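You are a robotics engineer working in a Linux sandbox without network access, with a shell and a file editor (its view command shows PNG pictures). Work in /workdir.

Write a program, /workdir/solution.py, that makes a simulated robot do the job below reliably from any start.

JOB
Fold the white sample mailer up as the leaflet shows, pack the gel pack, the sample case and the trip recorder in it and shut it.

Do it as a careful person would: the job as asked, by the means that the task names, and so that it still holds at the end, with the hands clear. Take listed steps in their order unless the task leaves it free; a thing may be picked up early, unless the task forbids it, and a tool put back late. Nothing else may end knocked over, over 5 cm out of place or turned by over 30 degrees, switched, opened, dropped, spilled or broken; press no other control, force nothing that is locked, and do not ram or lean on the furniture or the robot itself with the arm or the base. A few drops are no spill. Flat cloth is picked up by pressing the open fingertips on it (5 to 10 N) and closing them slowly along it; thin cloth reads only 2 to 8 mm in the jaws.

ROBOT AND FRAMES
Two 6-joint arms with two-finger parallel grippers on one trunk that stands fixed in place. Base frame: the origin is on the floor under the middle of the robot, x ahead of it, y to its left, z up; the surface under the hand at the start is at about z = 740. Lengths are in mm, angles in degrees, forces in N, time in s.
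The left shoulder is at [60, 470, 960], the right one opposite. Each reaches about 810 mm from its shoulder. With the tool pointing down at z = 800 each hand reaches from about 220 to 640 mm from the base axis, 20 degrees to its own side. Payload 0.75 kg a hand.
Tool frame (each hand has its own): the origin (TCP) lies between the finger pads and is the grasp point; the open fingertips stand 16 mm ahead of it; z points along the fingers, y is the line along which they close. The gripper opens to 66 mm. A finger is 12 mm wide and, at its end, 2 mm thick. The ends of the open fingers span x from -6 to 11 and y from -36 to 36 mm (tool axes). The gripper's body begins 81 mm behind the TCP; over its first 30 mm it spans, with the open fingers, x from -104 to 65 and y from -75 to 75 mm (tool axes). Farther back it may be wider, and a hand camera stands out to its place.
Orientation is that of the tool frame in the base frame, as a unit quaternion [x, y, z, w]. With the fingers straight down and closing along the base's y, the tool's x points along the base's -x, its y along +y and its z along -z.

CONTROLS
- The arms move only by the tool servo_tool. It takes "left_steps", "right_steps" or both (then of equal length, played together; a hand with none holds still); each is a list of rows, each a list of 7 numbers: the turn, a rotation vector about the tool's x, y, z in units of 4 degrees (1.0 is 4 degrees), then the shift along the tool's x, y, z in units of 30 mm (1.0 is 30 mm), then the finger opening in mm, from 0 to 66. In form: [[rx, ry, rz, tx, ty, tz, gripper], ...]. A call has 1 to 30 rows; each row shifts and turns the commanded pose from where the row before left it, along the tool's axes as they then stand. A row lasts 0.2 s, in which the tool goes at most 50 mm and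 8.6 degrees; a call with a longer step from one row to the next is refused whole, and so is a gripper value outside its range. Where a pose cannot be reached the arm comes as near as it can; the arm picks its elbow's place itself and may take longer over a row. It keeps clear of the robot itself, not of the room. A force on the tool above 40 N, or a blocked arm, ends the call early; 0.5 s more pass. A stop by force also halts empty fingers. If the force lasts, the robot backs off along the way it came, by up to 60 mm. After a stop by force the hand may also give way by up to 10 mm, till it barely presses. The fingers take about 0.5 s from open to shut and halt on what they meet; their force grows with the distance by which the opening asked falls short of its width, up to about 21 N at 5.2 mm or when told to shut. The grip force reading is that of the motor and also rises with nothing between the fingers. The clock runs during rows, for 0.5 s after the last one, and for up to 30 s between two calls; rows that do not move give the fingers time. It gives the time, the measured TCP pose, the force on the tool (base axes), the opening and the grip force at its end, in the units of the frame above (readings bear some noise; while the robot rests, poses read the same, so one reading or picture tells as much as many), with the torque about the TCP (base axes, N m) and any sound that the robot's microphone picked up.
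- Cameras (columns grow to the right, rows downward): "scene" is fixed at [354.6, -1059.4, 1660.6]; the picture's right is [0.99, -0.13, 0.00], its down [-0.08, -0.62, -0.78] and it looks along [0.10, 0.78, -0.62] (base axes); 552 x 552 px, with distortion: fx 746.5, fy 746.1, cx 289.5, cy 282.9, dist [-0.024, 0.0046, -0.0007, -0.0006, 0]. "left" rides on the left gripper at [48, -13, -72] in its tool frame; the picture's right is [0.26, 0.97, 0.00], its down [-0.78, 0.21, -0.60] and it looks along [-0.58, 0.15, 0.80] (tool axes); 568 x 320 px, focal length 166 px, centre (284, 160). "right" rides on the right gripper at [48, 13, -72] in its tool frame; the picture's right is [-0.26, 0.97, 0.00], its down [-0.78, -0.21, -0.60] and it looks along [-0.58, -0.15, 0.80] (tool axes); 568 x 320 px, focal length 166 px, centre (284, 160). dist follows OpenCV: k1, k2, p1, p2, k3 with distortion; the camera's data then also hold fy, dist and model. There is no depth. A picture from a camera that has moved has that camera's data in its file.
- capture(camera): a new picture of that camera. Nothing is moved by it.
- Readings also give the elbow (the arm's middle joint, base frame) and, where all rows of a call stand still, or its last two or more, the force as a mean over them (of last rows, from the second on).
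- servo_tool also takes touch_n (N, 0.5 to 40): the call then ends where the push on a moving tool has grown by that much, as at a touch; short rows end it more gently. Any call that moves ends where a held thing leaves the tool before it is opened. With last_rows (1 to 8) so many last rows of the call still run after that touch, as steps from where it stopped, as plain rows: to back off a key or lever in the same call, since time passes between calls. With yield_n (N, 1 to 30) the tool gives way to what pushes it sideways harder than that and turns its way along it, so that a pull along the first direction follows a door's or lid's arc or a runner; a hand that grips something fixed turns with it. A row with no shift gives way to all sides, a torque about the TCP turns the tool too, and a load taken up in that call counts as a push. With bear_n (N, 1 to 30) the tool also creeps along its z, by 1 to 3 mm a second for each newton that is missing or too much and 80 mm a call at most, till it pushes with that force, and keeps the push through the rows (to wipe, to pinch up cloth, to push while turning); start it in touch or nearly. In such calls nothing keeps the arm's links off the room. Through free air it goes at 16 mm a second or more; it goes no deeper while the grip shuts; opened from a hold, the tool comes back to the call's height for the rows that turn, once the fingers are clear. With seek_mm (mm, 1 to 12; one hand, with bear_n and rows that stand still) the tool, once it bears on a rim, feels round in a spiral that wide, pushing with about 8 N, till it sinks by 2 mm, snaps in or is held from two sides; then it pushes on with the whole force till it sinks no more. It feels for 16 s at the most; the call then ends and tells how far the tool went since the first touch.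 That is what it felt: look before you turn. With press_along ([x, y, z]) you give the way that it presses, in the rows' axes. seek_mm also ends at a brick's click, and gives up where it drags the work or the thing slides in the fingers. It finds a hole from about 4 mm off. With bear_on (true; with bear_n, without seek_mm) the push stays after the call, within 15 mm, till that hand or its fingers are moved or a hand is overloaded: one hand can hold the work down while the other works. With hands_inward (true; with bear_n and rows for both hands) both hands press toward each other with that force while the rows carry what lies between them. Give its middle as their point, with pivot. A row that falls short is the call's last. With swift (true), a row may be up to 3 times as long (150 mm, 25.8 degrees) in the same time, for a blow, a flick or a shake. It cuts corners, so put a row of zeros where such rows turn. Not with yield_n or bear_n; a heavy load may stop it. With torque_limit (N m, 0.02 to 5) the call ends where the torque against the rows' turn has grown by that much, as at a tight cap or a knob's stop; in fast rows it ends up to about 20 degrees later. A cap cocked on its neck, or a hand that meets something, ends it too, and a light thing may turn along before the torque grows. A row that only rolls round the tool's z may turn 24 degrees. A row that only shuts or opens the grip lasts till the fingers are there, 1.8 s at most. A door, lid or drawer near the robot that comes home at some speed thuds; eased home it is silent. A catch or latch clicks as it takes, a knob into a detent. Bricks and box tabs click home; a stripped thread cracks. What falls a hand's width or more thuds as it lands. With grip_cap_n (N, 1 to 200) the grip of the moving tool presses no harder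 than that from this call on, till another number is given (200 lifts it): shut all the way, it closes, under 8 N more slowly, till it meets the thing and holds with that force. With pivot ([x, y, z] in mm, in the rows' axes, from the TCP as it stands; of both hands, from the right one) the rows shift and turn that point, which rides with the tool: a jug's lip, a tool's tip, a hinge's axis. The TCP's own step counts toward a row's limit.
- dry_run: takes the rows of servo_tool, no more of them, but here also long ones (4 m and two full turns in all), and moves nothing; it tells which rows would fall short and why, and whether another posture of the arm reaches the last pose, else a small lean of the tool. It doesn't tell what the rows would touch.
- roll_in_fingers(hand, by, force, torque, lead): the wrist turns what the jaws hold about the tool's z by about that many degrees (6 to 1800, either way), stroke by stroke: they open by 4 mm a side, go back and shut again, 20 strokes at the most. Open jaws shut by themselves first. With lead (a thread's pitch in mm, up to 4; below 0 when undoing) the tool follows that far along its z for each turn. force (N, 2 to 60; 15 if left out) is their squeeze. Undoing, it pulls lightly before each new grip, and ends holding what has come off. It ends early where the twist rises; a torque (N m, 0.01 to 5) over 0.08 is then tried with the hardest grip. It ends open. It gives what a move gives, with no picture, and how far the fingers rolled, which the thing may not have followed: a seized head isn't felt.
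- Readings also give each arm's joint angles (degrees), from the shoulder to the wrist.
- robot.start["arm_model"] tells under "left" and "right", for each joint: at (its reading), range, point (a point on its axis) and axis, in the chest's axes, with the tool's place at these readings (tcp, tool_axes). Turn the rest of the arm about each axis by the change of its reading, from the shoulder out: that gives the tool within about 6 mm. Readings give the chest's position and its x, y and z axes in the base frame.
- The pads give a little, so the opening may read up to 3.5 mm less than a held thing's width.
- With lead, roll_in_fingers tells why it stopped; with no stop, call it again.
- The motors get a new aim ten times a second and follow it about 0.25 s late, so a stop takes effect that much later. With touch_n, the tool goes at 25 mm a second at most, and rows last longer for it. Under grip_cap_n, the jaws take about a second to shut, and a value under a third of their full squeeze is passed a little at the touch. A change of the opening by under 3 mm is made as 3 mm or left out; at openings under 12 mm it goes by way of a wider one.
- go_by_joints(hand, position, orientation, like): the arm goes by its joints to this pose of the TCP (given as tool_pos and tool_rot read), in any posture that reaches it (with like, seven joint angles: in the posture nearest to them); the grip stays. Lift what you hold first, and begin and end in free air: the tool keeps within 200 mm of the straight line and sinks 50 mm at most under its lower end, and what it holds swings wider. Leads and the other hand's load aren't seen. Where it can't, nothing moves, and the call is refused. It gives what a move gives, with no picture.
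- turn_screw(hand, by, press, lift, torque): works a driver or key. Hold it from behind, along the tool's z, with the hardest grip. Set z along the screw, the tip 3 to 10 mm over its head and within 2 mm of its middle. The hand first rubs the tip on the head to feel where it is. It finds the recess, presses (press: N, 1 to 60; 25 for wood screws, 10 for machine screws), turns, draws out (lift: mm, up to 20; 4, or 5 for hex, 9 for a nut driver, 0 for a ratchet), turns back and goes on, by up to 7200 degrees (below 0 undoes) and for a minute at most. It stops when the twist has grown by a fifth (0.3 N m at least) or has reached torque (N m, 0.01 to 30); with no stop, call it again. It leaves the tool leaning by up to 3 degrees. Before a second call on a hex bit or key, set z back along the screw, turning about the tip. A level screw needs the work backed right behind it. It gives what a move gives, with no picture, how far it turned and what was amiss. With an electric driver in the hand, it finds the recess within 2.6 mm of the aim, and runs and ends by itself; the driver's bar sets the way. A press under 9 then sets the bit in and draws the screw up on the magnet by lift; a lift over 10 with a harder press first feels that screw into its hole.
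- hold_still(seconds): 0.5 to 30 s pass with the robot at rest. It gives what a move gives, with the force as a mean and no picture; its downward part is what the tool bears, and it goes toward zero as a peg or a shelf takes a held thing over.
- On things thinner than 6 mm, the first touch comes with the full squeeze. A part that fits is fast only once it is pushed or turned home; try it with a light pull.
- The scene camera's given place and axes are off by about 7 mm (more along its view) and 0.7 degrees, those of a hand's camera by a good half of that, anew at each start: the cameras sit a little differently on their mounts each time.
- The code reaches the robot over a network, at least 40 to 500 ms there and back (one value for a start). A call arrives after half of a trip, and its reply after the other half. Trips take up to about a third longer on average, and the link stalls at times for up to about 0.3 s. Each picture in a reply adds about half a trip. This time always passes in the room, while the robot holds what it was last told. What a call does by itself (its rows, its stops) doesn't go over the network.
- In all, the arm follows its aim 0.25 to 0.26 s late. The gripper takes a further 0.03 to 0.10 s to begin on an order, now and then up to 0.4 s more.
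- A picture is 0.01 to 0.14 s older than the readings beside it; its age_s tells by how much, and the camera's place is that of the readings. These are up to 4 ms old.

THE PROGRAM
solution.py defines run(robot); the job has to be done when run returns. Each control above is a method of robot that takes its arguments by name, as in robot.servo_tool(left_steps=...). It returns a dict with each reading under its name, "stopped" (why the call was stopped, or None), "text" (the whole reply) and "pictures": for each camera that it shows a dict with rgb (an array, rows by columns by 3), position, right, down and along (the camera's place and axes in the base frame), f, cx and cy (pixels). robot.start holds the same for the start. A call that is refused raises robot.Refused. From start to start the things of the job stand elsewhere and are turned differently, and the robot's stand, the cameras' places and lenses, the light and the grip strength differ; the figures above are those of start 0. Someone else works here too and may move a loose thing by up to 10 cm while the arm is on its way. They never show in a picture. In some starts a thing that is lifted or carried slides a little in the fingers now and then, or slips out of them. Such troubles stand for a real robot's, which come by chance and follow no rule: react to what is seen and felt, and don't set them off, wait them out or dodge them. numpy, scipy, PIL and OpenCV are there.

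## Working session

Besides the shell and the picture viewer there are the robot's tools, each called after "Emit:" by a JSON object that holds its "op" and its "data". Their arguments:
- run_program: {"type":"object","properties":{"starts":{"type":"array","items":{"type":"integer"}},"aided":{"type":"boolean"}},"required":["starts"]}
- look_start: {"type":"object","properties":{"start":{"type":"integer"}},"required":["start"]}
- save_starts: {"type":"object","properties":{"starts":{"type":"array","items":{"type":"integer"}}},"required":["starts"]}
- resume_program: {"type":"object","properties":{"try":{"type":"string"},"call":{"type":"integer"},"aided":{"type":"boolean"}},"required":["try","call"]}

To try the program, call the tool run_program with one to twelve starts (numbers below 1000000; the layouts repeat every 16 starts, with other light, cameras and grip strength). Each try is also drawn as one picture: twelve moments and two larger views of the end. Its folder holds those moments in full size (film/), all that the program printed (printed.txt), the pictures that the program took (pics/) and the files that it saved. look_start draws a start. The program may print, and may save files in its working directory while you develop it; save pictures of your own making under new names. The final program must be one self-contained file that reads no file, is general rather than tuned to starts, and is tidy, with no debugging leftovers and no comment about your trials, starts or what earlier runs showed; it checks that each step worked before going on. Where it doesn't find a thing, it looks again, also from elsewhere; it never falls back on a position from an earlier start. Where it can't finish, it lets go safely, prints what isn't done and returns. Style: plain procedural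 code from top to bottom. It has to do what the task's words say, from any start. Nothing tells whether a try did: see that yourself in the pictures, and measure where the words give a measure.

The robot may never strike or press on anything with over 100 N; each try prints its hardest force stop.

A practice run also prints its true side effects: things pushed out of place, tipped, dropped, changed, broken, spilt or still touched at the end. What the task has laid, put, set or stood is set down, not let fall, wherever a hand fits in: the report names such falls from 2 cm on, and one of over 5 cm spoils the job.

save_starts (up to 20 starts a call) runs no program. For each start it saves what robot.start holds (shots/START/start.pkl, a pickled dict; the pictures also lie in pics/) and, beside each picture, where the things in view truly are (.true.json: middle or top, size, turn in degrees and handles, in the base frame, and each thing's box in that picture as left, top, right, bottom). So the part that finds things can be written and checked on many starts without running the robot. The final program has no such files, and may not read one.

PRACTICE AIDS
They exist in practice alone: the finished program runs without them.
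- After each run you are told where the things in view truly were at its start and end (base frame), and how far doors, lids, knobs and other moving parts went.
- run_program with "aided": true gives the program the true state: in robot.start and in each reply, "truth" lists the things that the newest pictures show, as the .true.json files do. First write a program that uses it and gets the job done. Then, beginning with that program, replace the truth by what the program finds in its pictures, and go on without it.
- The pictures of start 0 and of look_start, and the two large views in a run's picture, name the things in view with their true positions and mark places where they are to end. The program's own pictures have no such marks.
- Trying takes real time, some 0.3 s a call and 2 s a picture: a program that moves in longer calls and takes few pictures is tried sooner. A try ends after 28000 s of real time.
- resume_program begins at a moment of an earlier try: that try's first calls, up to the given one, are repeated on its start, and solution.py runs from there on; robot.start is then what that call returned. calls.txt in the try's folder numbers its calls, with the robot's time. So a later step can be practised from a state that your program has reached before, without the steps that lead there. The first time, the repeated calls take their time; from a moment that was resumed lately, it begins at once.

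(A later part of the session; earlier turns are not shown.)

View /workdir/v/a.png

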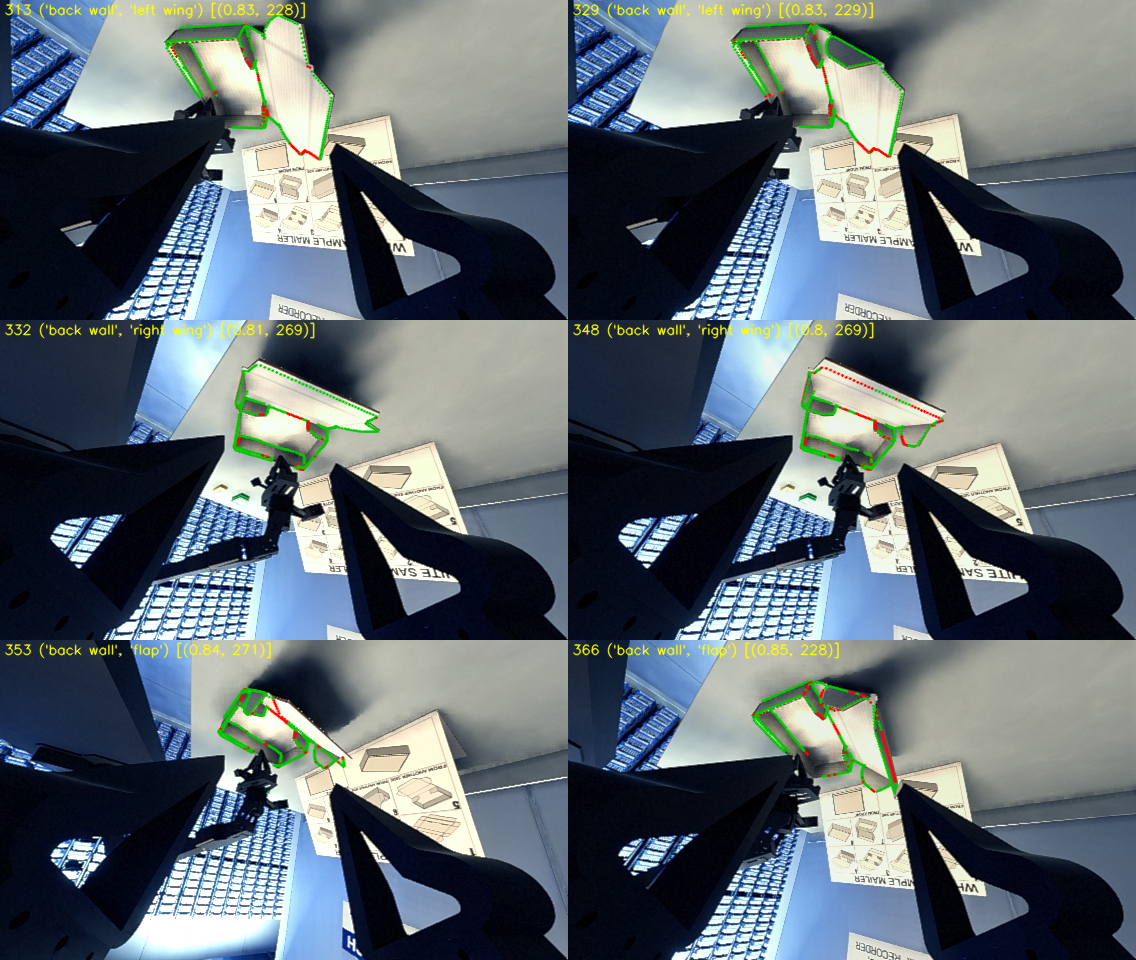

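```bash
cd /workdir; ls; wc -l src/*.py; cat mk.sh final.sh
```

```text
dev
final.sh
mk.sh
pics
runs
shots
solution.py
src
start0
v
  417 src/a_core.py
  462 src/b_vision.py
 1099 src/c_steps.py
    3 src/e.py
   98 src/z_dev.py
 2079 total
#!/bin/bash
cd /workdir; cat src/a_core.py src/b_vision.py src/c_steps.py src/z_dev.py src/e.py > solution.py; python3 -c "compile(open('solution.py').read(),'s','exec')"
#!/bin/bash
# builds the clean program from src (drops the dev-only lines)
cd /workdir; cat src/a_core.py src/b_vision.py src/c_steps.py | grep -v '#D$' > solution.py
python3 -c "compile(open('solution.py').read(),'s','exec')" && ! grep -nE 'dbg|\bsh\(|mark\(|TRUE|truth' solution.py
```

```bash
cd /workdir; cat src/a_core.py
```

```text
"""Folds the sample mailer, packs it and shuts it.

Lengths are in mm, angles in degrees, forces in N. Poses are 4 x 4 matrices.
The mailer's frame has its origin under the middle of the floor, X along the
front wall and Y toward the lid.
"""
import re

import cv2
import numpy as np
from scipy.optimize import least_squares
from scipy.spatial.transform import Rotation

HANDS = ('left', 'right')
SIDE = {'left': 1, 'right': -1}
OTHER = {'left': 'right', 'right': 'left'}
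TABLE = 740.0
EX, EY, EZ = np.eye(3)

S = {}  # what the program knows: the robot, its last reply, the arms, the mailer


class Trouble(Exception):
    """A step can't be finished."""


# ---------------------------------------------------------------- geometry

def sin(deg):
    return np.sin(np.radians(deg))


def cos(deg):
    return np.cos(np.radians(deg))


def wrap(deg, period=360):
    return (deg + period / 2) % period - period / 2


def unit(v):
    return np.array(v, float) / np.linalg.norm(v)


def heading(v):
    return np.degrees(np.arctan2(v[1], v[0]))


def level(deg):
    return np.array([cos(deg), sin(deg), 0.0])


def turn(axis, deg):
    x, y, z = axis
    k = np.array([[0, -z, y], [z, 0, -x], [-y, x, 0]]) / np.linalg.norm(axis)
    return np.eye(3) + sin(deg) * k + (1 - cos(deg)) * k @ k


def turn_vector(R):
    return np.degrees(Rotation.from_matrix(R).as_rotvec())


def pose(R, p):
    T = np.eye(4)
    T[:3, :3], T[:3, 3] = R, p
    return T


def inverse(T):
    return pose(T[:3, :3].T, -T[:3, :3].T @ T[:3, 3])


def apply(T, points):
    return np.asarray(points, float) @ T[:3, :3].T + T[:3, 3]


def shifted(T, by):
    return pose(T[:3, :3], T[:3, 3] + by)


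def twist(x, centre=(0, 0, 0)):
    """A shift x[:3] and a turn x[3:] about centre."""
    R = Rotation.from_rotvec(np.radians(x[3:6])).as_matrix()
    return pose(R, x[:3] + centre - R @ centre)


def difference(A, B):
    """The twist that leads from A to B, in A's axes."""
    D = inverse(A) @ B
    return np.r_[D[:3, 3], turn_vector(D[:3, :3])]


def axes(along, closing):
    """Tool axes with the fingers along one direction, closing along another."""
    z = unit(along)
    y = unit(closing - z * (z @ closing))
    return np.column_stack([np.cross(y, z), y, z])


def placed(R, point, on_tool):
    """The tool pose that puts the tool's point on_tool at point."""
    return pose(R, np.asarray(point, float) - R @ np.asarray(on_tool, float))


def line(A, B, step=20, angle=5):
    """Poses from A (left out) to B."""
    d = difference(A, B)
    n = int(np.ceil(max(np.linalg.norm(d[:3]) / step, np.linalg.norm(d[3:]) / angle, 1)))
    return [A @ twist(d * (i + 1) / n) for i in range(n)]


# ---------------------------------------------------------------- the mailer's blank

def mirrored(points):
    return [(-x, y) for x, y in reversed(points)]


def both_halves(points):
    return points + mirrored(points)


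def blank():
    """For each panel: its parent, a point and the axis of its crease, and its outline."""
    panels = {
        'floor': (None, (0, 0), (1, 0), both_halves([(91.5, -56.6), (91.5, 56.6)])),
        'front wall': ('floor', (0, -56.6), (-1, 0), both_halves([(92, -99.6), (92, -56.6)])),
        'wall top': ('front wall', (0, -99.6), (-1, 0), both_halves([(88.4, -106.6), (88.4, -99.6)])),
        'inner wall': ('wall top', (0, -106.6), (-1, 0), both_halves(
            [(32.5, -146), (35, -149), (66, -149), (68.5, -146), (86, -146), (88.4, -106.6)])),
        'back wall': ('floor', (0, 56.6), (1, 0), both_halves([(92, 56.6), (92, 99.7)])),
        'lid': ('back wall', (0, 99.7), (1, 0), both_halves([(87, 99.7), (87, 202.7)])),
        'flap': ('lid', (0, 202.7), (1, 0), both_halves([(81.8, 202.7), (71.3, 236.6)]))}
    for s, name, flip in ((1, 'right ', list), (-1, 'left ', mirrored)):
        panels[name + 'side'] = ('floor', (91.5 * s, 0), (0, -s), flip(
            [(91.5, -53.3), (134.6, -53.3), (134.6, 53.3), (91.5, 53.3)]))
        panels[name + 'front ear'] = (name + 'side', (0, -53.3), (-1, 0), flip(
            [(94.5, -53.3), (94.5, -108.4), (123, -108.4), (132.3, -89), (132.5, -53.3)]))
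        panels[name + 'back ear'] = (name + 'side', (0, 53.3), (1, 0), flip(
            [(94.5, 53.3), (132.5, 53.3), (132.4, 83), (122.5, 102.5), (94.5, 102.5)]))
        panels[name + 'wing'] = ('lid', (87 * s, 0), (0, -s), flip(
            [(87, 105.3), (95, 107), (101, 111.3), (112.5, 125), (122.2, 143), (122.2, 181), (87, 195.2)]))
    return panels


PANELS = blank()
CREASES = list(PANELS)[1:]
SLOT = [(31.8, -52), (31.8, -47.5), (68.7, -47.5), (68.7, -52)]
CARD = 3.0

# In the order of packing: length, width and height; the place across the mailer's floor;
# the range of hue and the least brightness of its colour; how saturated that may look.
THINGS = {'gel pack': {'size': (79, 44, 22), 'place': -51, 'colour': (195, 227, 0.2), 'shades': (0.68, 0.55, 0.42, 0.8, 0.3)},
          'sample case': {'size': (78, 44, 24), 'place': 6, 'colour': (120, 176, 0.08), 'shades': (0.45, 0.3, 0.18)},
          'trip recorder': {'size': (68, 32, 18), 'place': 53, 'colour': (32, 80, 0.15), 'shades': (0.4, 0.25, 0.14)}}


# ---------------------------------------------------------------- what has to be estimated

def unknowns():
    """Where each unknown lies in the estimate, and how far off it may be at first."""
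    parts = {'mailer': [300, 300, 180], 'scene': [6, 6, 14, 0.6, 0.6, 0.6]}
    for hand in HANDS:
        parts[hand, 'joints'] = [1.2, 0.8, 0.8, 2.5, 2.5, 2.5]
        parts[hand, 'stand'] = [6, 4, 3, 0.4, 0.4, 0.1]
        parts[hand, 'camera'] = [4, 4, 8, 0.3, 0.3, 0.3]
        parts[hand, 'rest'] = [0.7, 0.7, 0.7, 0.15, 0.15, 0.15]
    parts.update({name: [0.1] for name in CREASES})
    ends = np.cumsum([len(v) for v in parts.values()])
    at = {key: np.arange(end - len(v), end) for (key, v), end in zip(parts.items(), ends)}
    return at, np.concatenate(list(parts.values()))


AT, SPREAD = unknowns()


def believe(key, value, spread):
    """Drops what was known of an unknown and takes a new guess for it."""
    at = AT[key]
    S['x'][at] = value
    S['P'][at, :] = S['P'][:, at] = 0
    S['P'][at, at] = np.square(spread)


def mailer(x=None):
    px, py, yaw = (S['x'] if x is None else x)[AT['mailer']]
    return pose(turn(EZ, yaw), [px, py, TABLE])


def angle_of(panel):
    return S['x'][AT[panel][0]]


def panel_poses(x):
    """What carries each panel from the flat blank to where it stands, in the mailer's frame."""
    poses = {'floor': np.eye(4)}
    for name in CREASES:
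        parent, point, axis, _ = PANELS[name]
        R, p = turn([*axis, 0], x[AT[name][0]]), np.array([*point, CARD / 2])
        poses[name] = poses[parent] @ pose(R, p - R @ p)
    return poses


def given_pose(picture):
    R = np.column_stack([picture['right'], picture['down'], picture['along']])
    return pose(Rotation.from_matrix(R).as_matrix(), picture['position'])


# ---------------------------------------------------------------- arms

JOINTS = [0, 1, 3, 4, 5, 6]
LOWEST = np.array([-170, -100, 8, -165, 10, -170])
HIGHEST = np.array([170, 68, 170, 165, 122, 170])
FRICTION = np.array([0.14, 0.68, 0.43, 0.2, 0.22, 0.1])     # degrees of lag
STIFFNESS = np.array([1350, 4600, 6000, 700, 1850, 400])    # N mm per degree
DROOP = np.array([0, -0.15, 0, 0, 0, 0])
CHEST = np.array([0, 0, 960.0])


def forward(hand, q):
    """The tool's pose by the arm's model, and its change per degree of each joint."""
    model = S[hand]['model']
    R, t, columns = np.eye(3), CHEST, []
    for angle, k in zip(q, JOINTS):
        axis, point = unit(model['axis'][k]), np.array(model['point'][k])
        columns.append((R @ axis, R @ point + t))
        Q = turn(axis, angle - model['at'][k])
        t, R = t + R @ (point - Q @ point), R @ Q
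    T = pose(R @ S[hand]['tool axes'], R @ model['tcp'] + t)
    a, p = np.array(columns).transpose(1, 0, 2)
    return T, np.vstack([np.radians(np.cross(a, T[:3, 3] - p).T), a.T])


def shoulder(hand):
    return CHEST + S[hand]['model']['point'][1]


def backward(hand, T, q):
    """Joint angles near q for a pose by the model, and how far they miss it."""
    q, weight = np.array(q, float), np.array([1, 1, 1, 3.5, 3.5, 3.5])
    for _ in range(30):
        C, J = forward(hand, q)
        miss = weight * np.r_[T[:3, 3] - C[:3, 3], turn_vector(T[:3, :3] @ C[:3, :3].T)]
        if np.linalg.norm(miss) < 0.02:
            break
        J = J * weight[:, None]
        step = np.linalg.solve(J.T @ J + 1e-3 * np.eye(6), J.T @ miss)
        q += step * min(1, 25 / np.abs(step).max())
    return q, np.linalg.norm(miss)


def true_pose(hand, q, x=None):
    """Where the tool truly is at these joint readings, by the estimate x."""
    x = S['x'] if x is None else x
    return (twist(x[AT[hand, 'stand']], shoulder(hand)) @ forward(hand, q + x[AT[hand, 'joints']])[0]
            @ twist(x[AT[hand, 'rest']]))


def joints_for(hand, T, near):
    """The joint readings at which the tool truly is at T, or None."""
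    stand, offsets, rest = (S['x'][AT[hand, part]] for part in ('stand', 'joints', 'rest'))
    q, miss = backward(hand, inverse(twist(stand, shoulder(hand))) @ T @ inverse(twist(rest)), near + offsets)
    q = q - offsets
    return q if miss < 0.5 and np.all(q > LOWEST) and np.all(q < HIGHEST) else None


def posture_for(hand, T):
    """Joint readings for T with the elbow up and the wrist bent down, or None."""
    wrist = T[:3, 3] - 200 * T[:3, 2] - shoulder(hand)
    if np.linalg.norm(wrist) > 604:
        return None
    for roll in (0, 120, -120):
        seed = np.array([-SIDE[hand] * heading(wrist), 20, 80, 0, 70, roll])
        q = joints_for(hand, T, seed)
        if q is not None:
            return q
    return None


def read_pose(hand):
    reply = S['reply']
    return pose(Rotation.from_quat(reply[hand + '_tool_rot']).as_matrix(), reply[hand + '_tool_pos'])


def read_joints(hand):
    return backward(hand, read_pose(hand), np.array(S['reply'][hand + '_joint angles'])[JOINTS])[0]


def where(hand, on_tool=None):
    """The tool's pose as it stands, or the place of a point of it."""
    T = true_pose(hand, read_joints(hand))
    return T if on_tool is None else apply(T, on_tool)


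def aim(hand):
    """The pose that the hand was last sent to."""
    return true_pose(hand, S[hand]['q'])


def begin(robot):
    S.update(robot=robot, reply=robot.start, things={}, room=600, clicks=0, hold=0, x=np.zeros(len(SPREAD)), P=np.diag(SPREAD ** 2))
    for hand in HANDS:
        model = robot.start['arm_model'][hand]
        S[hand] = {'model': model, 'gap': 66.0, 'force': np.zeros(3), 'trips': 0, 'taken': None,
                   'tool axes': Rotation.from_matrix(np.array(model['tool_axes']).T).as_matrix()}
        S[hand].update(command=read_pose(hand), q=read_joints(hand),
                       mount=inverse(read_pose(hand)) @ given_pose(robot.start['pictures'][hand]))


def listen(reply):
    """Counts the clicks of the mailer's tabs."""
    S['clicks'] += str(reply.get('heard')).count('click')
    return reply


def give(hand, q, force):
    """How far the joints give when the fingertips press with that force."""
    return np.degrees(forward(hand, q)[1][:3].T @ force) / STIFFNESS


def drive(plans, rest=2, lead=1):
    """Plays, for each hand, a list of (joint readings, force to press with, finger gap).

    The joints are soft, so each command leads by what friction and that force
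    take. Returns False if the robot stopped the move.
    """
    commands = {}
    count = max(len(plan) for plan in plans.values()) + rest
    for hand, plan in plans.items():
        arm, sense, commands[hand] = S[hand], np.zeros(6), []
        for i in range(count):
            q, force, gap = plan[min(i, len(plan) - 1)]
            push, before = give(hand, q, force), give(hand, arm['q'], arm['force'])
            sense = np.clip(sense + (q + push - arm['q'] - before) / 0.08, -1, 1) * (i < count - 1 or rest == 0)
            commands[hand].append((forward(hand, q + lead * FRICTION * sense + DROOP + push)[0], gap))
            arm.update(q=q, force=force, gap=gap)
    return play(commands)


def play(commands):
    """Sends the hands through their lists of (commanded pose, finger gap)."""
    rows, source = {hand: [] for hand in commands}, []
    for i, aims in enumerate(zip(*commands.values())):
        parts = max(len(line(S[hand]['command'], T, 48, 8.4)) for hand, (T, _) in zip(commands, aims))
        source += [i] * parts
        for hand, (T, gap) in zip(commands, aims):
            for left in range(parts, 0, -1):
                d = difference(S[hand]['command'], T) / left
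                rows[hand].append([*map(float, np.r_[d[3:] / 4, d[:3] / 30]), float(gap)])
                S[hand]['command'] = S[hand]['command'] @ twist(d)
    for i in range(0, len(source), 30):
        S['reply'] = listen(S['robot'].servo_tool(**{hand + '_steps': r[i:i + 30] for hand, r in rows.items()}))
        if S['reply']['stopped']:
            for hand in HANDS:
                S[hand].update(command=read_pose(hand), trips=0)
            slip = re.search(r'row (\d+).*left the tool', S['reply']['stopped'])
            if slip:
                done = source[min(i + int(slip[1]), len(source)) - 1]
                return play({hand: aims[done + 1:] or aims[-1:] for hand, aims in commands.items()})
            for hand in HANDS:
                S[hand].update(q=read_joints(hand), force=np.zeros(3))
            return False
    return True


def take_bearings(hand):
    """At rest in free air, corrects the tally of the commands by where the arm has got to."""
    arm = S[hand]
    arm['trips'] += 1
    miss = difference(forward(hand, arm['q'])[0], read_pose(hand))
    if np.linalg.norm(miss[:3]) > 8: dbg('   miss', hand, miss)  #D
    arm['command'] = arm['command'] @ twist(miss * max(1 / arm['trips'], 0.4, 1 - 6 / np.linalg.norm(miss[:3])))


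def plan_for(hand, poses, force=(0, 0, 0), gap=None):
    """A plan through the poses; force and gap are one value or one for each pose."""
    forces = np.broadcast_to(np.array(force, float), (len(poses), 3))
    gaps = np.broadcast_to(S[hand]['gap'] if gap is None else gap, len(poses))
    q, plan = S[hand]['q'], []
    for T, f, g in zip(poses, forces, gaps):
        q = joints_for(hand, T, q)
        if q is None:
            raise Trouble(f'the {hand} hand does not reach {T[:3, 3].round()}')
        plan.append((q, f, g))
    return plan


def follow(hand, poses, force=(0, 0, 0), gap=None, rest=2):
    return drive({hand: plan_for(hand, poses, force, gap)}, rest)


def move(hand, T, force=(0, 0, 0), gap=None, step=20, rest=2):
    return follow(hand, line(aim(hand), T, step), force, gap, rest)


def travel(goals, gaps=None):
    """Swings one hand or both through free air, joint by joint, to their goal poses."""
    plans = {}
    for hand, T in goals.items():
        q0, q1 = S[hand]['q'], posture_for(hand, T)
        if q1 is None:
            raise Trouble(f'the {hand} hand does not reach {T[:3, 3].round()}')
        gap = (gaps or {}).get(hand, S[hand]['gap'])
        marks = [true_pose(hand, q) for q in np.linspace(q0, q1, 6)]
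        size = np.sum([np.abs(np.linalg.norm(difference(A, B).reshape(2, 3), axis=1))
                       for A, B in zip(marks, marks[1:])], axis=0)
        n = int(max(size[0] / 30, size[1] / 5.5)) + 2
        plans[hand] = []
        for share in (1 - cos(np.linspace(0, 180, n + 1)[1:])) / 2:
            q = q0 + (q1 - q0) * share
            C = true_pose(hand, q)
            sag = marks[0][2, 3] + (T[2, 3] - marks[0][2, 3]) * share - C[2, 3]
            raised = joints_for(hand, shifted(C, sag * EZ), q) if sag > 1 else None
            plans[hand].append((q if raised is None else raised, np.zeros(3), gap))
    if not drive(plans):
        raise Trouble('an arm met something on its way')
    for hand in goals:
        take_bearings(hand)
```

```bash
cd /workdir; cat src/b_vision.py
```

```text
# ---------------------------------------------------------------- pictures

def take(camera):
    return view_of(camera, listen(S['robot'].capture(camera=camera))['pictures'][camera])


def view_of(camera, picture):
    """A picture with what is needed to measure in it."""
    view = dict(picture, camera=camera)
    red = picture['rgb'][:, :, 0].astype(np.float32)
    view['light'] = np.log(cv2.GaussianBlur(red, (0, 0), 0.7) + 25)
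    dark = (picture['rgb'].mean(2) < 0.25 * np.percentile(picture['rgb'].mean(2), 88)).astype(np.uint8)
    if camera in HANDS:
        tool = given_pose(picture) @ inverse(S[camera]['mount'])
        view['q'] = backward(camera, tool, read_joints(camera))[0]
        dark *= about_hands(view)
    dark = cv2.morphologyEx(dark, cv2.MORPH_OPEN, np.ones((5, 5), np.uint8))
    view['robot'] = cv2.dilate(dark, np.ones((7, 7), np.uint8)).astype(np.float32)
    return view


def about_hands(view):
    """The part of a picture in which a hand may show."""
    rows, columns = np.indices(view['light'].shape, np.float32)
    rays = np.dstack([columns - view['cx'], rows - view['cy'], np.full_like(rows, view['f'])])
    rays /= np.linalg.norm(rays, axis=2, keepdims=True)
    near = np.zeros(rows.shape, bool)
    for hand in HANDS:
        half = S['reply'][hand + '_finger_gap'] / 2
        balls = [(4, s * (half + 1 + 0.25 * d), 12 - d, 11 + 0.55 * d) for s in (1, -1) for d in (0, 8, 18, 30, 45, 60)]
        if hand == view['camera']:
            T = inverse(S[hand]['mount'] @ twist(S['x'][AT[hand, 'camera']]))
            balls += [(-30, y, -60, 50) for y in (-70, 0, 70)]
        else:
            T = inverse(camera_pose(view)) @ where(hand)
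            balls += [(0, 0, -90, 90), (-80, 0, -120, 60), (0, 0, -180, 70)]
        for *centre, radius in balls:
            centre = apply(T, centre).astype(np.float32)
            near |= rays @ centre > np.sqrt(max(centre @ centre - radius ** 2, 0))
    return near


def camera_pose(view, x=None):
    x, camera = S['x'] if x is None else x, view['camera']
    if camera == 'scene':
        return given_pose(view) @ twist(x[AT['scene']])
    return true_pose(camera, view['q'], x) @ S[camera]['mount'] @ twist(x[AT[camera, 'camera']])


def project(view, points):
    """Pixels of points given in the camera's frame."""
    depth = np.maximum(points[..., 2], 1e-3)
    a, b = points[..., 0] / depth, points[..., 1] / depth
    if 'dist' in view:
        k1, k2, p1, p2, k3 = view['dist']
        r = np.minimum(a * a + b * b, 2)
        a, b = a * k + 2 * p1 * a * b + p2 * (r + 2 * a * a), b * k + p1 * (r + 2 * b * b) + 2 * p2 * a * b
    return np.stack([view['f'] * a + view['cx'], view.get('fy', view['f']) * b + view['cy']], -1)


def under_pixel(view, pixel, height):
    """The point at that height over the table which a pixel shows, and its depth."""
    camera = camera_pose(view)
    ray = camera[:3, :3] @ [*(pixel - [view['cx'], view['cy']]) / view['f'], 1]
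    depth = (TABLE + height - camera[2, 3]) / min(ray[2], -1e-6)
    return camera[:3, 3] + depth * ray, depth


def sample(image, pixels, outside=None):
    pixels = np.clip(pixels, -9999, 9999).astype(np.float32)
    border = cv2.BORDER_REPLICATE if outside is None else cv2.BORDER_CONSTANT
    return cv2.remap(image, pixels[..., 0], pixels[..., 1], cv2.INTER_LINEAR, borderMode=border,
                     borderValue=outside or 0)


def across(view, points, along, outward):
    """Pixels of edge points, and unit vectors along and outward across the edge there."""
    pixels = project(view, points)
    t = project(view, points + 0.5 * along) - pixels
    t /= np.linalg.norm(t, axis=1, keepdims=True) + 1e-9
    n = t[:, ::-1] * [1, -1]
    n *= np.where(((project(view, points + 0.5 * outward) - pixels) * n).sum(1) < 0, -1, 1)[:, None]
    return pixels, t, n


def steps_across(view, pixels, t, n, offsets):
    """How much the light falls going outward, at each offset across each edge point."""
    spots = pixels[:, None] + offsets[..., None] * n[:, None]
    fall = 0
    for along in (-1, 0, 1):
        inner, outer = (np.exp(sample(view['light'], spots + along * t[:, None] + s * n[:, None])) for s in (-1, 1))
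        fall = fall + (inner - outer) / 3
    return fall / np.exp(sample(view['light'], spots)).max(1, keepdims=True), spots


def best_offsets(score, offsets, reach):
    """The strongest near peak of each row of scores: its offset and its height."""
    peak = np.zeros_like(score, bool)
    peak[:, 1:-1] = (score[:, 1:-1] >= score[:, :-2]) & (score[:, 1:-1] > score[:, 2:])
    merit = np.minimum(score, 0.25) * np.exp(-0.5 * (offsets / (0.8 * reach)) ** 2) + 0.1 * score
    k, i = np.clip(np.argmax(np.where(peak, merit, -1), 1), 1, len(offsets) - 2), np.arange(len(score))
    a, b, c = score[i, k - 1], score[i, k], score[i, k + 1]
    return offsets[k] + 0.25 * np.clip((a - c) / np.minimum(a - 2 * b + c, -1e-6), -1, 1), b * peak[i, k]


def refine(x, keys, misfit, scale, noise):
    """Steps from x toward the estimate that agrees best with the pixel misfits and with what is known."""
    at = np.concatenate([AT[key] for key in keys])
    r = misfit(x)
    J = np.zeros((len(r), len(x)))
    for i in at:
        J[:, i] = (misfit(x + 0.01 * (np.arange(len(x)) == i)) - r) / 0.01
    known, start = np.linalg.inv(S['P']), x
    for _ in range(4):
        now = r + J @ (x - start)
        weight = 1 / (1 + (now / scale) ** 2) ** 2 / noise ** 2
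        P = np.linalg.inv(known + J.T @ (J * weight[:, None]))
        x = x - P @ (J.T @ (weight * now) + known @ (x - S['x']))
    return x, (P + P.T) / 2


# ---------------------------------------------------------------- the fingers in the hand's picture

def finger_edges():
    """Points on the outline of the open fingers' ends, with the way along and the way out."""
    rows = []
    for s in (1, -1):
        rows += [([x, 33 * s, 16], EX, EZ) for x in np.linspace(1, 7, 8)]
        for x, back, out in ((9.1, [0.19, 0.46 * s, -1], EX), (-1.1, [-0.32, 0.08 * s, -1], -EX)):
            rows += [(np.add([x, 33 * s, 16], np.multiply(k, back)), back, out) for k in np.linspace(3, 18, 8)]
    return np.array(rows).transpose(1, 0, 2)


def find_fingers(view):
    """Learns from the open fingers' outline how the camera sits on the hand."""
    hand, at = view['camera'], AT[view['camera'], 'camera']
    points, along, outward = finger_edges()

    def seen_from(x):
        return inverse(S[hand]['mount'] @ twist(x[at]))

    x = S['x'].copy()
    T = seen_from(x)
    n = across(view, apply(T, points), along @ T[:3, :3].T, outward @ T[:3, :3].T)[2]
    shifts = np.stack(np.meshgrid(np.arange(-14, 15.), np.arange(-14, 15.), np.arange(-24, 25., 2)), -1).reshape(-1, 3)
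    pixels = project(view, apply(T, points) - shifts[:, None])
    rise = sample(view['light'], pixels + 1.5 * n) - sample(view['light'], pixels - 1.5 * n)
    x[at[:3]] += shifts[np.argmax(np.minimum(rise, 0.6).sum(1))]
    for reach in (3, 2):
        T = seen_from(x)
        pixels, t, n = across(view, apply(T, points), along @ T[:3, :3].T, outward @ T[:3, :3].T)
        offsets = np.arange(-reach, reach + 0.1, 0.5)
        offset, strength = best_offsets(-steps_across(view, pixels, t, n, offsets[None])[0], offsets, reach)
        found, good = pixels + offset[:, None] * n, strength > 0.15

        def misfit(x):
            return ((project(view, apply(seen_from(x), points)) - found) * n).sum(1)[good]

        x, P = refine(x, [(hand, 'camera')], misfit, 0.4 * reach, 0.8)
    if np.sum(np.abs(misfit(x)) < 0.8) < 0.7 * len(points):
        return False
    S.update(x=x, P=P)
    return True


# ---------------------------------------------------------------- the mailer in a picture

def inside(points, outline):
    a = np.array(outline, float)
    b = np.roll(a, -1, 0)
    x, y = points[:, :1], points[:, 1:2]
    crossing = (b[:, 0] - a[:, 0]) * (y - a[:, 1]) / (b[:, 1] - a[:, 1] + 1e-12) + a[:, 0]
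    return (((a[:, 1] > y) != (b[:, 1] > y)) & (x < crossing)).sum(1) % 2 == 1


def edge_table():
    """Points along the blank's edges: panel, place, way along, way out, and what lies next to it."""
    rows = []
    for index, (name, (parent, _, _, outline)) in enumerate(PANELS.items()):
        for loop in [outline] + ([SLOT, mirrored(SLOT)] if name == 'floor' else []):
            for a, b in zip(np.array(loop, float), np.roll(loop, -1, 0)):
                length = np.linalg.norm(b - a)
                along = (b - a) / length
                out = along[::-1] * [1, -1]
                for s in np.arange(2 + length % 4 / 2, length - 1.9, 4):
                    p = a + s * along
                    near = [[n for n in PANELS if inside((p + d * out)[None], PANELS[n][3])[0]] for d in (1, 3, 5)]
                    crease = loop is outline and near[0]
                    if not crease or near[0] == [parent]:
                        rows.append([index, *p, CARD / 2, *along, 0, *out, 0, bool(crease), any(near)])
    rows = np.array(rows)
    return {'panel': rows[:, 0].astype(int), 'point': rows[:, 1:4], 'along': rows[:, 4:7], 'out': rows[:, 7:10],
            'crease': rows[:, 10] > 0, 'narrow': rows[:, 11] > 0}


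EDGES = edge_table()


def edge_frames(view, x):
    """For each panel, what carries its points on the flat blank into the camera's frame."""
    seen = inverse(camera_pose(view, x)) @ mailer(x)
    return np.array([seen @ T for T in panel_poses(x).values()])


def carried(frames, vectors, shift=1):
    return np.einsum('nij,nj->ni', frames[:, :3, :3], vectors) + shift * frames[:, :3, 3]


def hidden(frames, points, panel):
    """Which points, given in the camera's frame, lie behind another panel."""
    behind = np.zeros(len(points), bool)
    for index, (T, (_, _, _, outline)) in enumerate(zip(frames, PANELS.values())):
        eye, local = inverse(T)[:3, 3], apply(inverse(T), points)
        face = CARD * (eye[2] > CARD / 2)
        share = (face - eye[2]) / (local[:, 2] - eye[2] + 1e-9)
        hit = eye + share[:, None] * (local - eye)
        behind |= (panel != index) & (share > 0) & (np.abs(local[:, 2] - face) > 0.5) & (share < 1) & inside(hit, outline)
    return behind


def family(panels):
    """Which edge points belong to these panels or to those that hang on them."""
    names = list(panels)
    for name in CREASES:
        names += [name] * (PANELS[name][0] in names)
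    return np.isin(EDGES['panel'], [list(PANELS).index(name) for name in names])


def edges_in(view, x, chosen):
    """The chosen edge points that the estimate x lets the camera see, and how they lie in its frame and its picture."""
    edges = {key: column[chosen] for key, column in EDGES.items()}
    frames, panel = edge_frames(view, x), edges['panel']
    own = frames[panel]
    lying = np.array([T[2, 2] > 0.97 and abs(apply(T, [*PANELS[n][1], 0])[2]) < 4 for n, T in panel_poses(x).items()])
    bent = np.array([False] + [abs(x[AT[n][0]]) > 35 for n in CREASES])
    facing = np.sign(-(carried(own, edges['point']) * own[:, :3, 2]).sum(1))
    local = edges['point'] + np.outer(facing, EZ) * CARD / 2
    points = carried(own, local)
    pixels, t, n = across(view, points, carried(own, edges['along'], 0), carried(own, edges['out'], 0))
    thickness = ((project(view, points - CARD * facing[:, None] * own[:, :3, 2]) - pixels) * n).sum(1)
    edges.update(lying=lying[panel], local=local, point=points, pixel=pixels, t=t, n=n, thickness=thickness)
    seen = (points[:, 2] > 25) & (bent[panel] | ~edges['crease']) & ~hidden(frames, points, panel)
    return {key: column[seen] for key, column in edges.items()}


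def match_edges(view, x, reach, chosen):
    """Looks for the chosen edge points within reach pixels of where x puts them.

    Returns the pixel misfits of the ones that it finds, as a function of the
    estimate, and how clear each of those is that should be in view.
    """
    edges = edges_in(view, x, chosen & ~(EDGES['narrow'] & (reach > 5)))
    pixels, t, n, lying = (edges[key] for key in ('pixel', 't', 'n', 'lying'))
    if len(pixels) == 0:
        return None, np.zeros(0)
    offsets = np.arange(-reach - 0.5, reach + 0.6, 0.5)
    fall, spots = steps_across(view, pixels, t, n, offsets[None])
    rim = steps_across(view, pixels, t, n, offsets + np.maximum(edges['thickness'], 0)[:, None])[0]
    score = np.where(lying[:, None], fall, (np.abs(fall) + np.abs(rim)) * 0.7)
    score[sample(view['robot'], spots, 1) > 0.3] = 0
    offset, strength = best_offsets(score, offsets, reach)
    shown = sample(view['robot'], pixels[None], 1)[0] < 0.3
    good = shown & (strength > 0.04)
    found = pixels + offset[:, None] * n
    view['dbg'] = (shown, good, pixels)  #D

    def misfit(x):
        at = project(view, carried(edge_frames(view, x)[edges['panel'][good]], edges['local'][good]))
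        return ((at - found[good]) * n[good]).sum(1) * np.where(lying[good], 1, 0.5)

    return misfit, strength[shown]


def track(view, x, reaches, without=()):
    """Fits the estimate to the mailer's edges. Returns it, and for each edge point in view how clearly it fits."""
    camera = view['camera']
    keys = ['mailer'] + [n for n in CREASES if S['P'][AT[n][0], AT[n][0]] > 0.05 and n not in without]
    keys += ['scene'] if camera == 'scene' else [(camera, part) for part in ('joints', 'stand', 'camera', 'rest')]
    for reach in reaches:
        misfit, strength = match_edges(view, x, reach, ~family(without))
        if np.sum(strength > 0.04) < 20:
            return x, S['P'], np.zeros(20)
        x, P = refine(x, keys, misfit, 0.25 * reach, 0.5 * reach)
    fits = np.zeros(len(strength))
    fits[strength > 0.04] = np.abs(misfit(x)) < 0.8
    return x, P, fits * np.clip(strength / 0.25, 0, 1)


def measure_angle(view, x, panel, unsure):
    """The angle of a panel at which its edges show best, or None; the unsure panels are left out.

    Seen edge-on, its edge would lie on the line of its crease, so that counts for less.
    """
    chosen = family([panel]) & ~family(unsure) & ~EDGES['crease']
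    angles, scores = np.arange(-45 if 'ear' in panel else 0, 120, 2.5), []
    for angle in angles:
        trial = x.copy()
        trial[AT[panel]] = angle
        strength = match_edges(view, trial, 1, chosen)[1]
        eye = inverse(edge_frames(view, trial)[list(PANELS).index(panel)])[:3, 3] - [*PANELS[panel][1], CARD / 2]
        edge_on = 'ear' not in panel and abs(eye[2]) < 0.16 * np.linalg.norm(np.cross(eye, [*PANELS[panel][2], 0]))
        scores.append(np.sum(np.minimum(strength, 0.3) - 0.08) * (0.4 if edge_on else 1))
    view.setdefault('scan', {})[panel] = angles, np.array(scores)  #D
    best = np.argmax(np.convolve(scores, [0.5, 1, 0.5], 'same') - ((angles - x[AT[panel]]) / 60) ** 2)
    return angles[best] if scores[best] > 0.8 else None


def edge_maps(view):
    """For eight directions, where the light falls that way; and for eight more, where it changes either way."""
    down, right = np.gradient(view['light'])
    falls = np.array([np.clip(-right * cos(a) - down * sin(a) - 0.4 * np.abs(down * cos(a) - right * sin(a)), 0, 0.05)
                      for a in range(0, 360, 45)], np.float32) * (1 - view['robot'])
    blur = 1.5 if view['camera'] == 'scene' else 2.5
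    maps = [*falls, *(0.7 * (falls + np.roll(falls, 4, 0)))]
    return np.pad([cv2.GaussianBlur(m, (0, 0), blur) - 0.6 * cv2.GaussianBlur(m, (0, 0), 4 * blur) for m in maps],
                  ((0, 0), (1, 1), (1, 1)))


def search(view, far, swing, without):
    """Tries the mailer at all places within far mm and swing degrees of the estimate. Returns the best ones."""
    maps, chosen, x = edge_maps(view), ~family(without) & ~EDGES['narrow'], S['x'].copy()
    ticks = np.arange(-far, far + 1, 5.0)
    shifts = np.stack(np.meshgrid(ticks, ticks, [0]), -1).reshape(-1, 3)
    shifts = shifts[np.linalg.norm(shifts, axis=1) < 1.15 * far]
    moves, scores, places = (shifts @ camera_pose(view)[:3, :3]).astype(np.float32), [], []
    for yaw in x[AT['mailer'][2]] + np.arange(-swing, swing + 1, 4):
        x[AT['mailer'][2]] = yaw
        edges = {key: column[::3] for key, column in edges_in(view, x, chosen).items()}
        way = np.round(heading(edges['n'].T) / 45).astype(int) % 8 + 8 * ~edges['lying']
        pixels = project(view, edges['point'].astype(np.float32) + moves[:, None]) + 1.5
        columns, rows = np.clip(pixels, 0, np.array(maps.shape[:0:-1]) - 1).astype(int).transpose(2, 0, 1)
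        scores.append(maps[way, rows, columns].sum(1))
        places.append(x[AT['mailer']] + shifts)
    scores, places, best = np.concatenate(scores), np.vstack(places), []
    for _ in range(4):
        best.append(places[np.argmax(scores)])
        scores[np.abs(wrap(places - best[-1], np.array([9999, 9999, 360]))).max(1) < 14] = -np.inf
    return best


def locate(view, area=None, panels=(), least=0.3):
    """Finds the mailer in a view and learns from it, if its edges fit at least so clearly.

    It is looked for at the estimate and in the area of so many mm and degrees round that.
    The panels named may stand at any angle; they have to show, but for the ears on a side.
    """
    if view['camera'] in HANDS:
        believe((view['camera'], 'rest'), 0, SPREAD[AT[view['camera'], 'rest']])
    results = []
    for start in [S['x'][AT['mailer']]] + (search(view, *area, panels) if area else []):
        x = S['x'].copy()
        x[AT['mailer']] = start
        results.append(track(view, x, (4, 3, 2, 2) if view['camera'] == 'scene' else (12, 8, 5, 3, 2, 2), panels))
    x, P, fits = max(results, key=lambda result: np.sum(result[2] - 0.25))
    view['res'] = [(round(float(r[2].mean()), 2), len(r[2])) for r in results]  #D
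    if fits.mean() < least or np.mean(fits > 0) < 0.5 or np.sum(fits > 0) < 40:
        return False
    if panels:
        for i, panel in enumerate(panels):
            angle = measure_angle(view, x, panel, panels[i + 1:])
            if angle is not None:
                x[AT[panel]] = angle
                believe(panel, angle, 4)
            elif i == 0 or 'ear' not in panel:
                return False
        x, P, _ = track(view, x, (2, 2))
    S.update(x=x, P=P)
    return True


def table_map(view, image, middle, half, step, outside=None):
    """An image of the view redrawn as seen from above: x grows along the rows' index, y along the columns'."""
    ticks = np.arange(-half, half + 0.1, step)
    grid = np.stack(np.meshgrid(middle[0] + ticks, middle[1] + ticks, [TABLE], indexing='ij'), -1)[:, :, 0]
    points = apply(inverse(camera_pose(view)), grid)
    pixels = np.where(points[..., 2:] > 20, project(view, points), -9999)
    return sample(image, pixels, outside), grid


def leaflet_foot(view):
    """How far ahead the table is free before the leaflet begins, or None if the view doesn't show it."""
    light, grid = table_map(view, view['light'], [720, 0], 120, 3)
    robot = table_map(view, view['robot'], [720, 0], 120, 3, outside=1)[0] > 0.1
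    rise = np.clip(np.where(robot[4:] | robot[:-4], 0, light[4:] - light[:-4]), -0.25, 0.25)
    columns = np.arange(rise.shape[1])
    lines = [np.round(row + slope * (columns - columns.mean())).astype(int)
             for row in range(len(rise)) for slope in np.arange(-0.25, 0.26, 0.025)]
    lines = [rows for rows in lines if 0 <= rows.min() and rows.max() < len(rise)]
    scores = np.array([rise[rows, columns].mean() for rows in lines])
    view['res'] = scores.max()  #D
    if scores.max() < 0.1:
        return None
    return min(grid[rows.min() + 2, 0, 0] for rows, score in zip(lines, scores) if score > 0.7 * scores.max())


# ---------------------------------------------------------------- the things in a picture

WAYS = np.array([level(a)[:2] for a in range(0, 360, 3)])


def corners_of(name):
    """The corners of a thing's box, a little cut, in its own frame: x along it, z up from its foot."""
    length, width, height = THINGS[name]['size']
    return np.array([(sx * (length / 2 - cut), sy * (width / 2 - 2 + cut), z)
                     for sx in (1, -1) for sy in (1, -1) for cut in (0, 2) for z in (1, height - 0.5)])


def patches(view, name, saturation):
    """The outlines of the patches that have the thing's colour, the largest first."""
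    first, last, brightness = THINGS[name]['colour']
    hsv = cv2.cvtColor(cv2.GaussianBlur(view['rgb'].astype(np.float32) / 255, (0, 0), 0.6), cv2.COLOR_RGB2HSV)
    mask = cv2.inRange(hsv, (first, saturation, brightness), (last, 1, 1))
    mask = cv2.morphologyEx(mask, cv2.MORPH_OPEN, np.ones((3, 3), np.uint8))
    loops = cv2.findContours(mask, cv2.RETR_EXTERNAL, cv2.CHAIN_APPROX_NONE)[0]
    return [loop[:, 0] for loop in sorted(loops, key=cv2.contourArea, reverse=True) if len(loop) > 12]


def fit_thing(view, name, points, start, free):
    """Moves the thing from the pose start, along and about its free axes, till its outline runs round the points.

    Returns the pose and how well it agrees, from 0 to 1.
    """
    seen, corners = inverse(camera_pose(view)), corners_of(name)
    hull = cv2.convexHull(points.astype(np.float32))[:, 0]
    rim = np.vstack([np.linspace(a, b, int(np.linalg.norm(b - a)) + 1, False) for a, b in zip(hull, np.roll(hull, -1, 0))])
    rim = rim[::len(rim) // 120 + 1]
    bare = sample(cv2.erode(1 - view['robot'], np.ones((3, 3)), borderValue=0), rim[None], 0)[0] > 0.7

    def moved(x):
        return start @ twist(np.eye(6)[free].T @ x, corners.mean(0))

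    def misfit(x):
        outside = (rim @ WAYS.T - (project(view, apply(seen @ moved(x), corners)) @ WAYS.T).max(0)).max(1) + 0.5
        return np.r_[np.where(bare, outside, np.maximum(outside, 0)), x / 25]

    x = least_squares(misfit, np.zeros(3), loss='soft_l1', x_scale=5, max_nfev=40).x
    area = cv2.contourArea(cv2.convexHull(project(view, apply(seen @ moved(x), corners)).astype(np.float32)))
    close = np.abs(misfit(x)[:len(rim)]) < 1 + 0.025 * np.sqrt(area)
    filled = cv2.contourArea(hull) / area
    return moved(x), close.mean() * min(filled / 0.8, 1.1 / max(filled, 0.1), 1) * min(bare.mean() / 0.6, 1)


def spot_thing(view, name):
    """The thing's pose on the table, if the view shows it. Glare pales its colour, so paler shades are tried too."""
    found = [(None, 0.72)]
    for saturation in THINGS[name]['shades']:
        loops, tried = patches(view, name, saturation), []
        for loop in loops[:12]:
            middle = loop.mean(0)
            (x, y, _), depth = under_pixel(view, middle, 15)
            near = [i for i, o in enumerate(loops) if np.linalg.norm(o.mean(0) - middle) < 75 * view['f'] / depth]
            if 170 < x < 820 and abs(y) < 560 and near not in tried:
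                tried.append(near)
                found += [fit_thing(view, name, np.vstack([loops[i] for i in near]), pose(turn(EZ, yaw), [x, y, TABLE]), [0, 1, 5])
                          for yaw in (0, 60, 120)]
        if max(agreement for _, agreement in found) > 0.92:
            break
    view['res'] = max(q for _, q in found[1:] + [(0, 0)])  #D
    return max(found, key=lambda result: result[1])[0]
```

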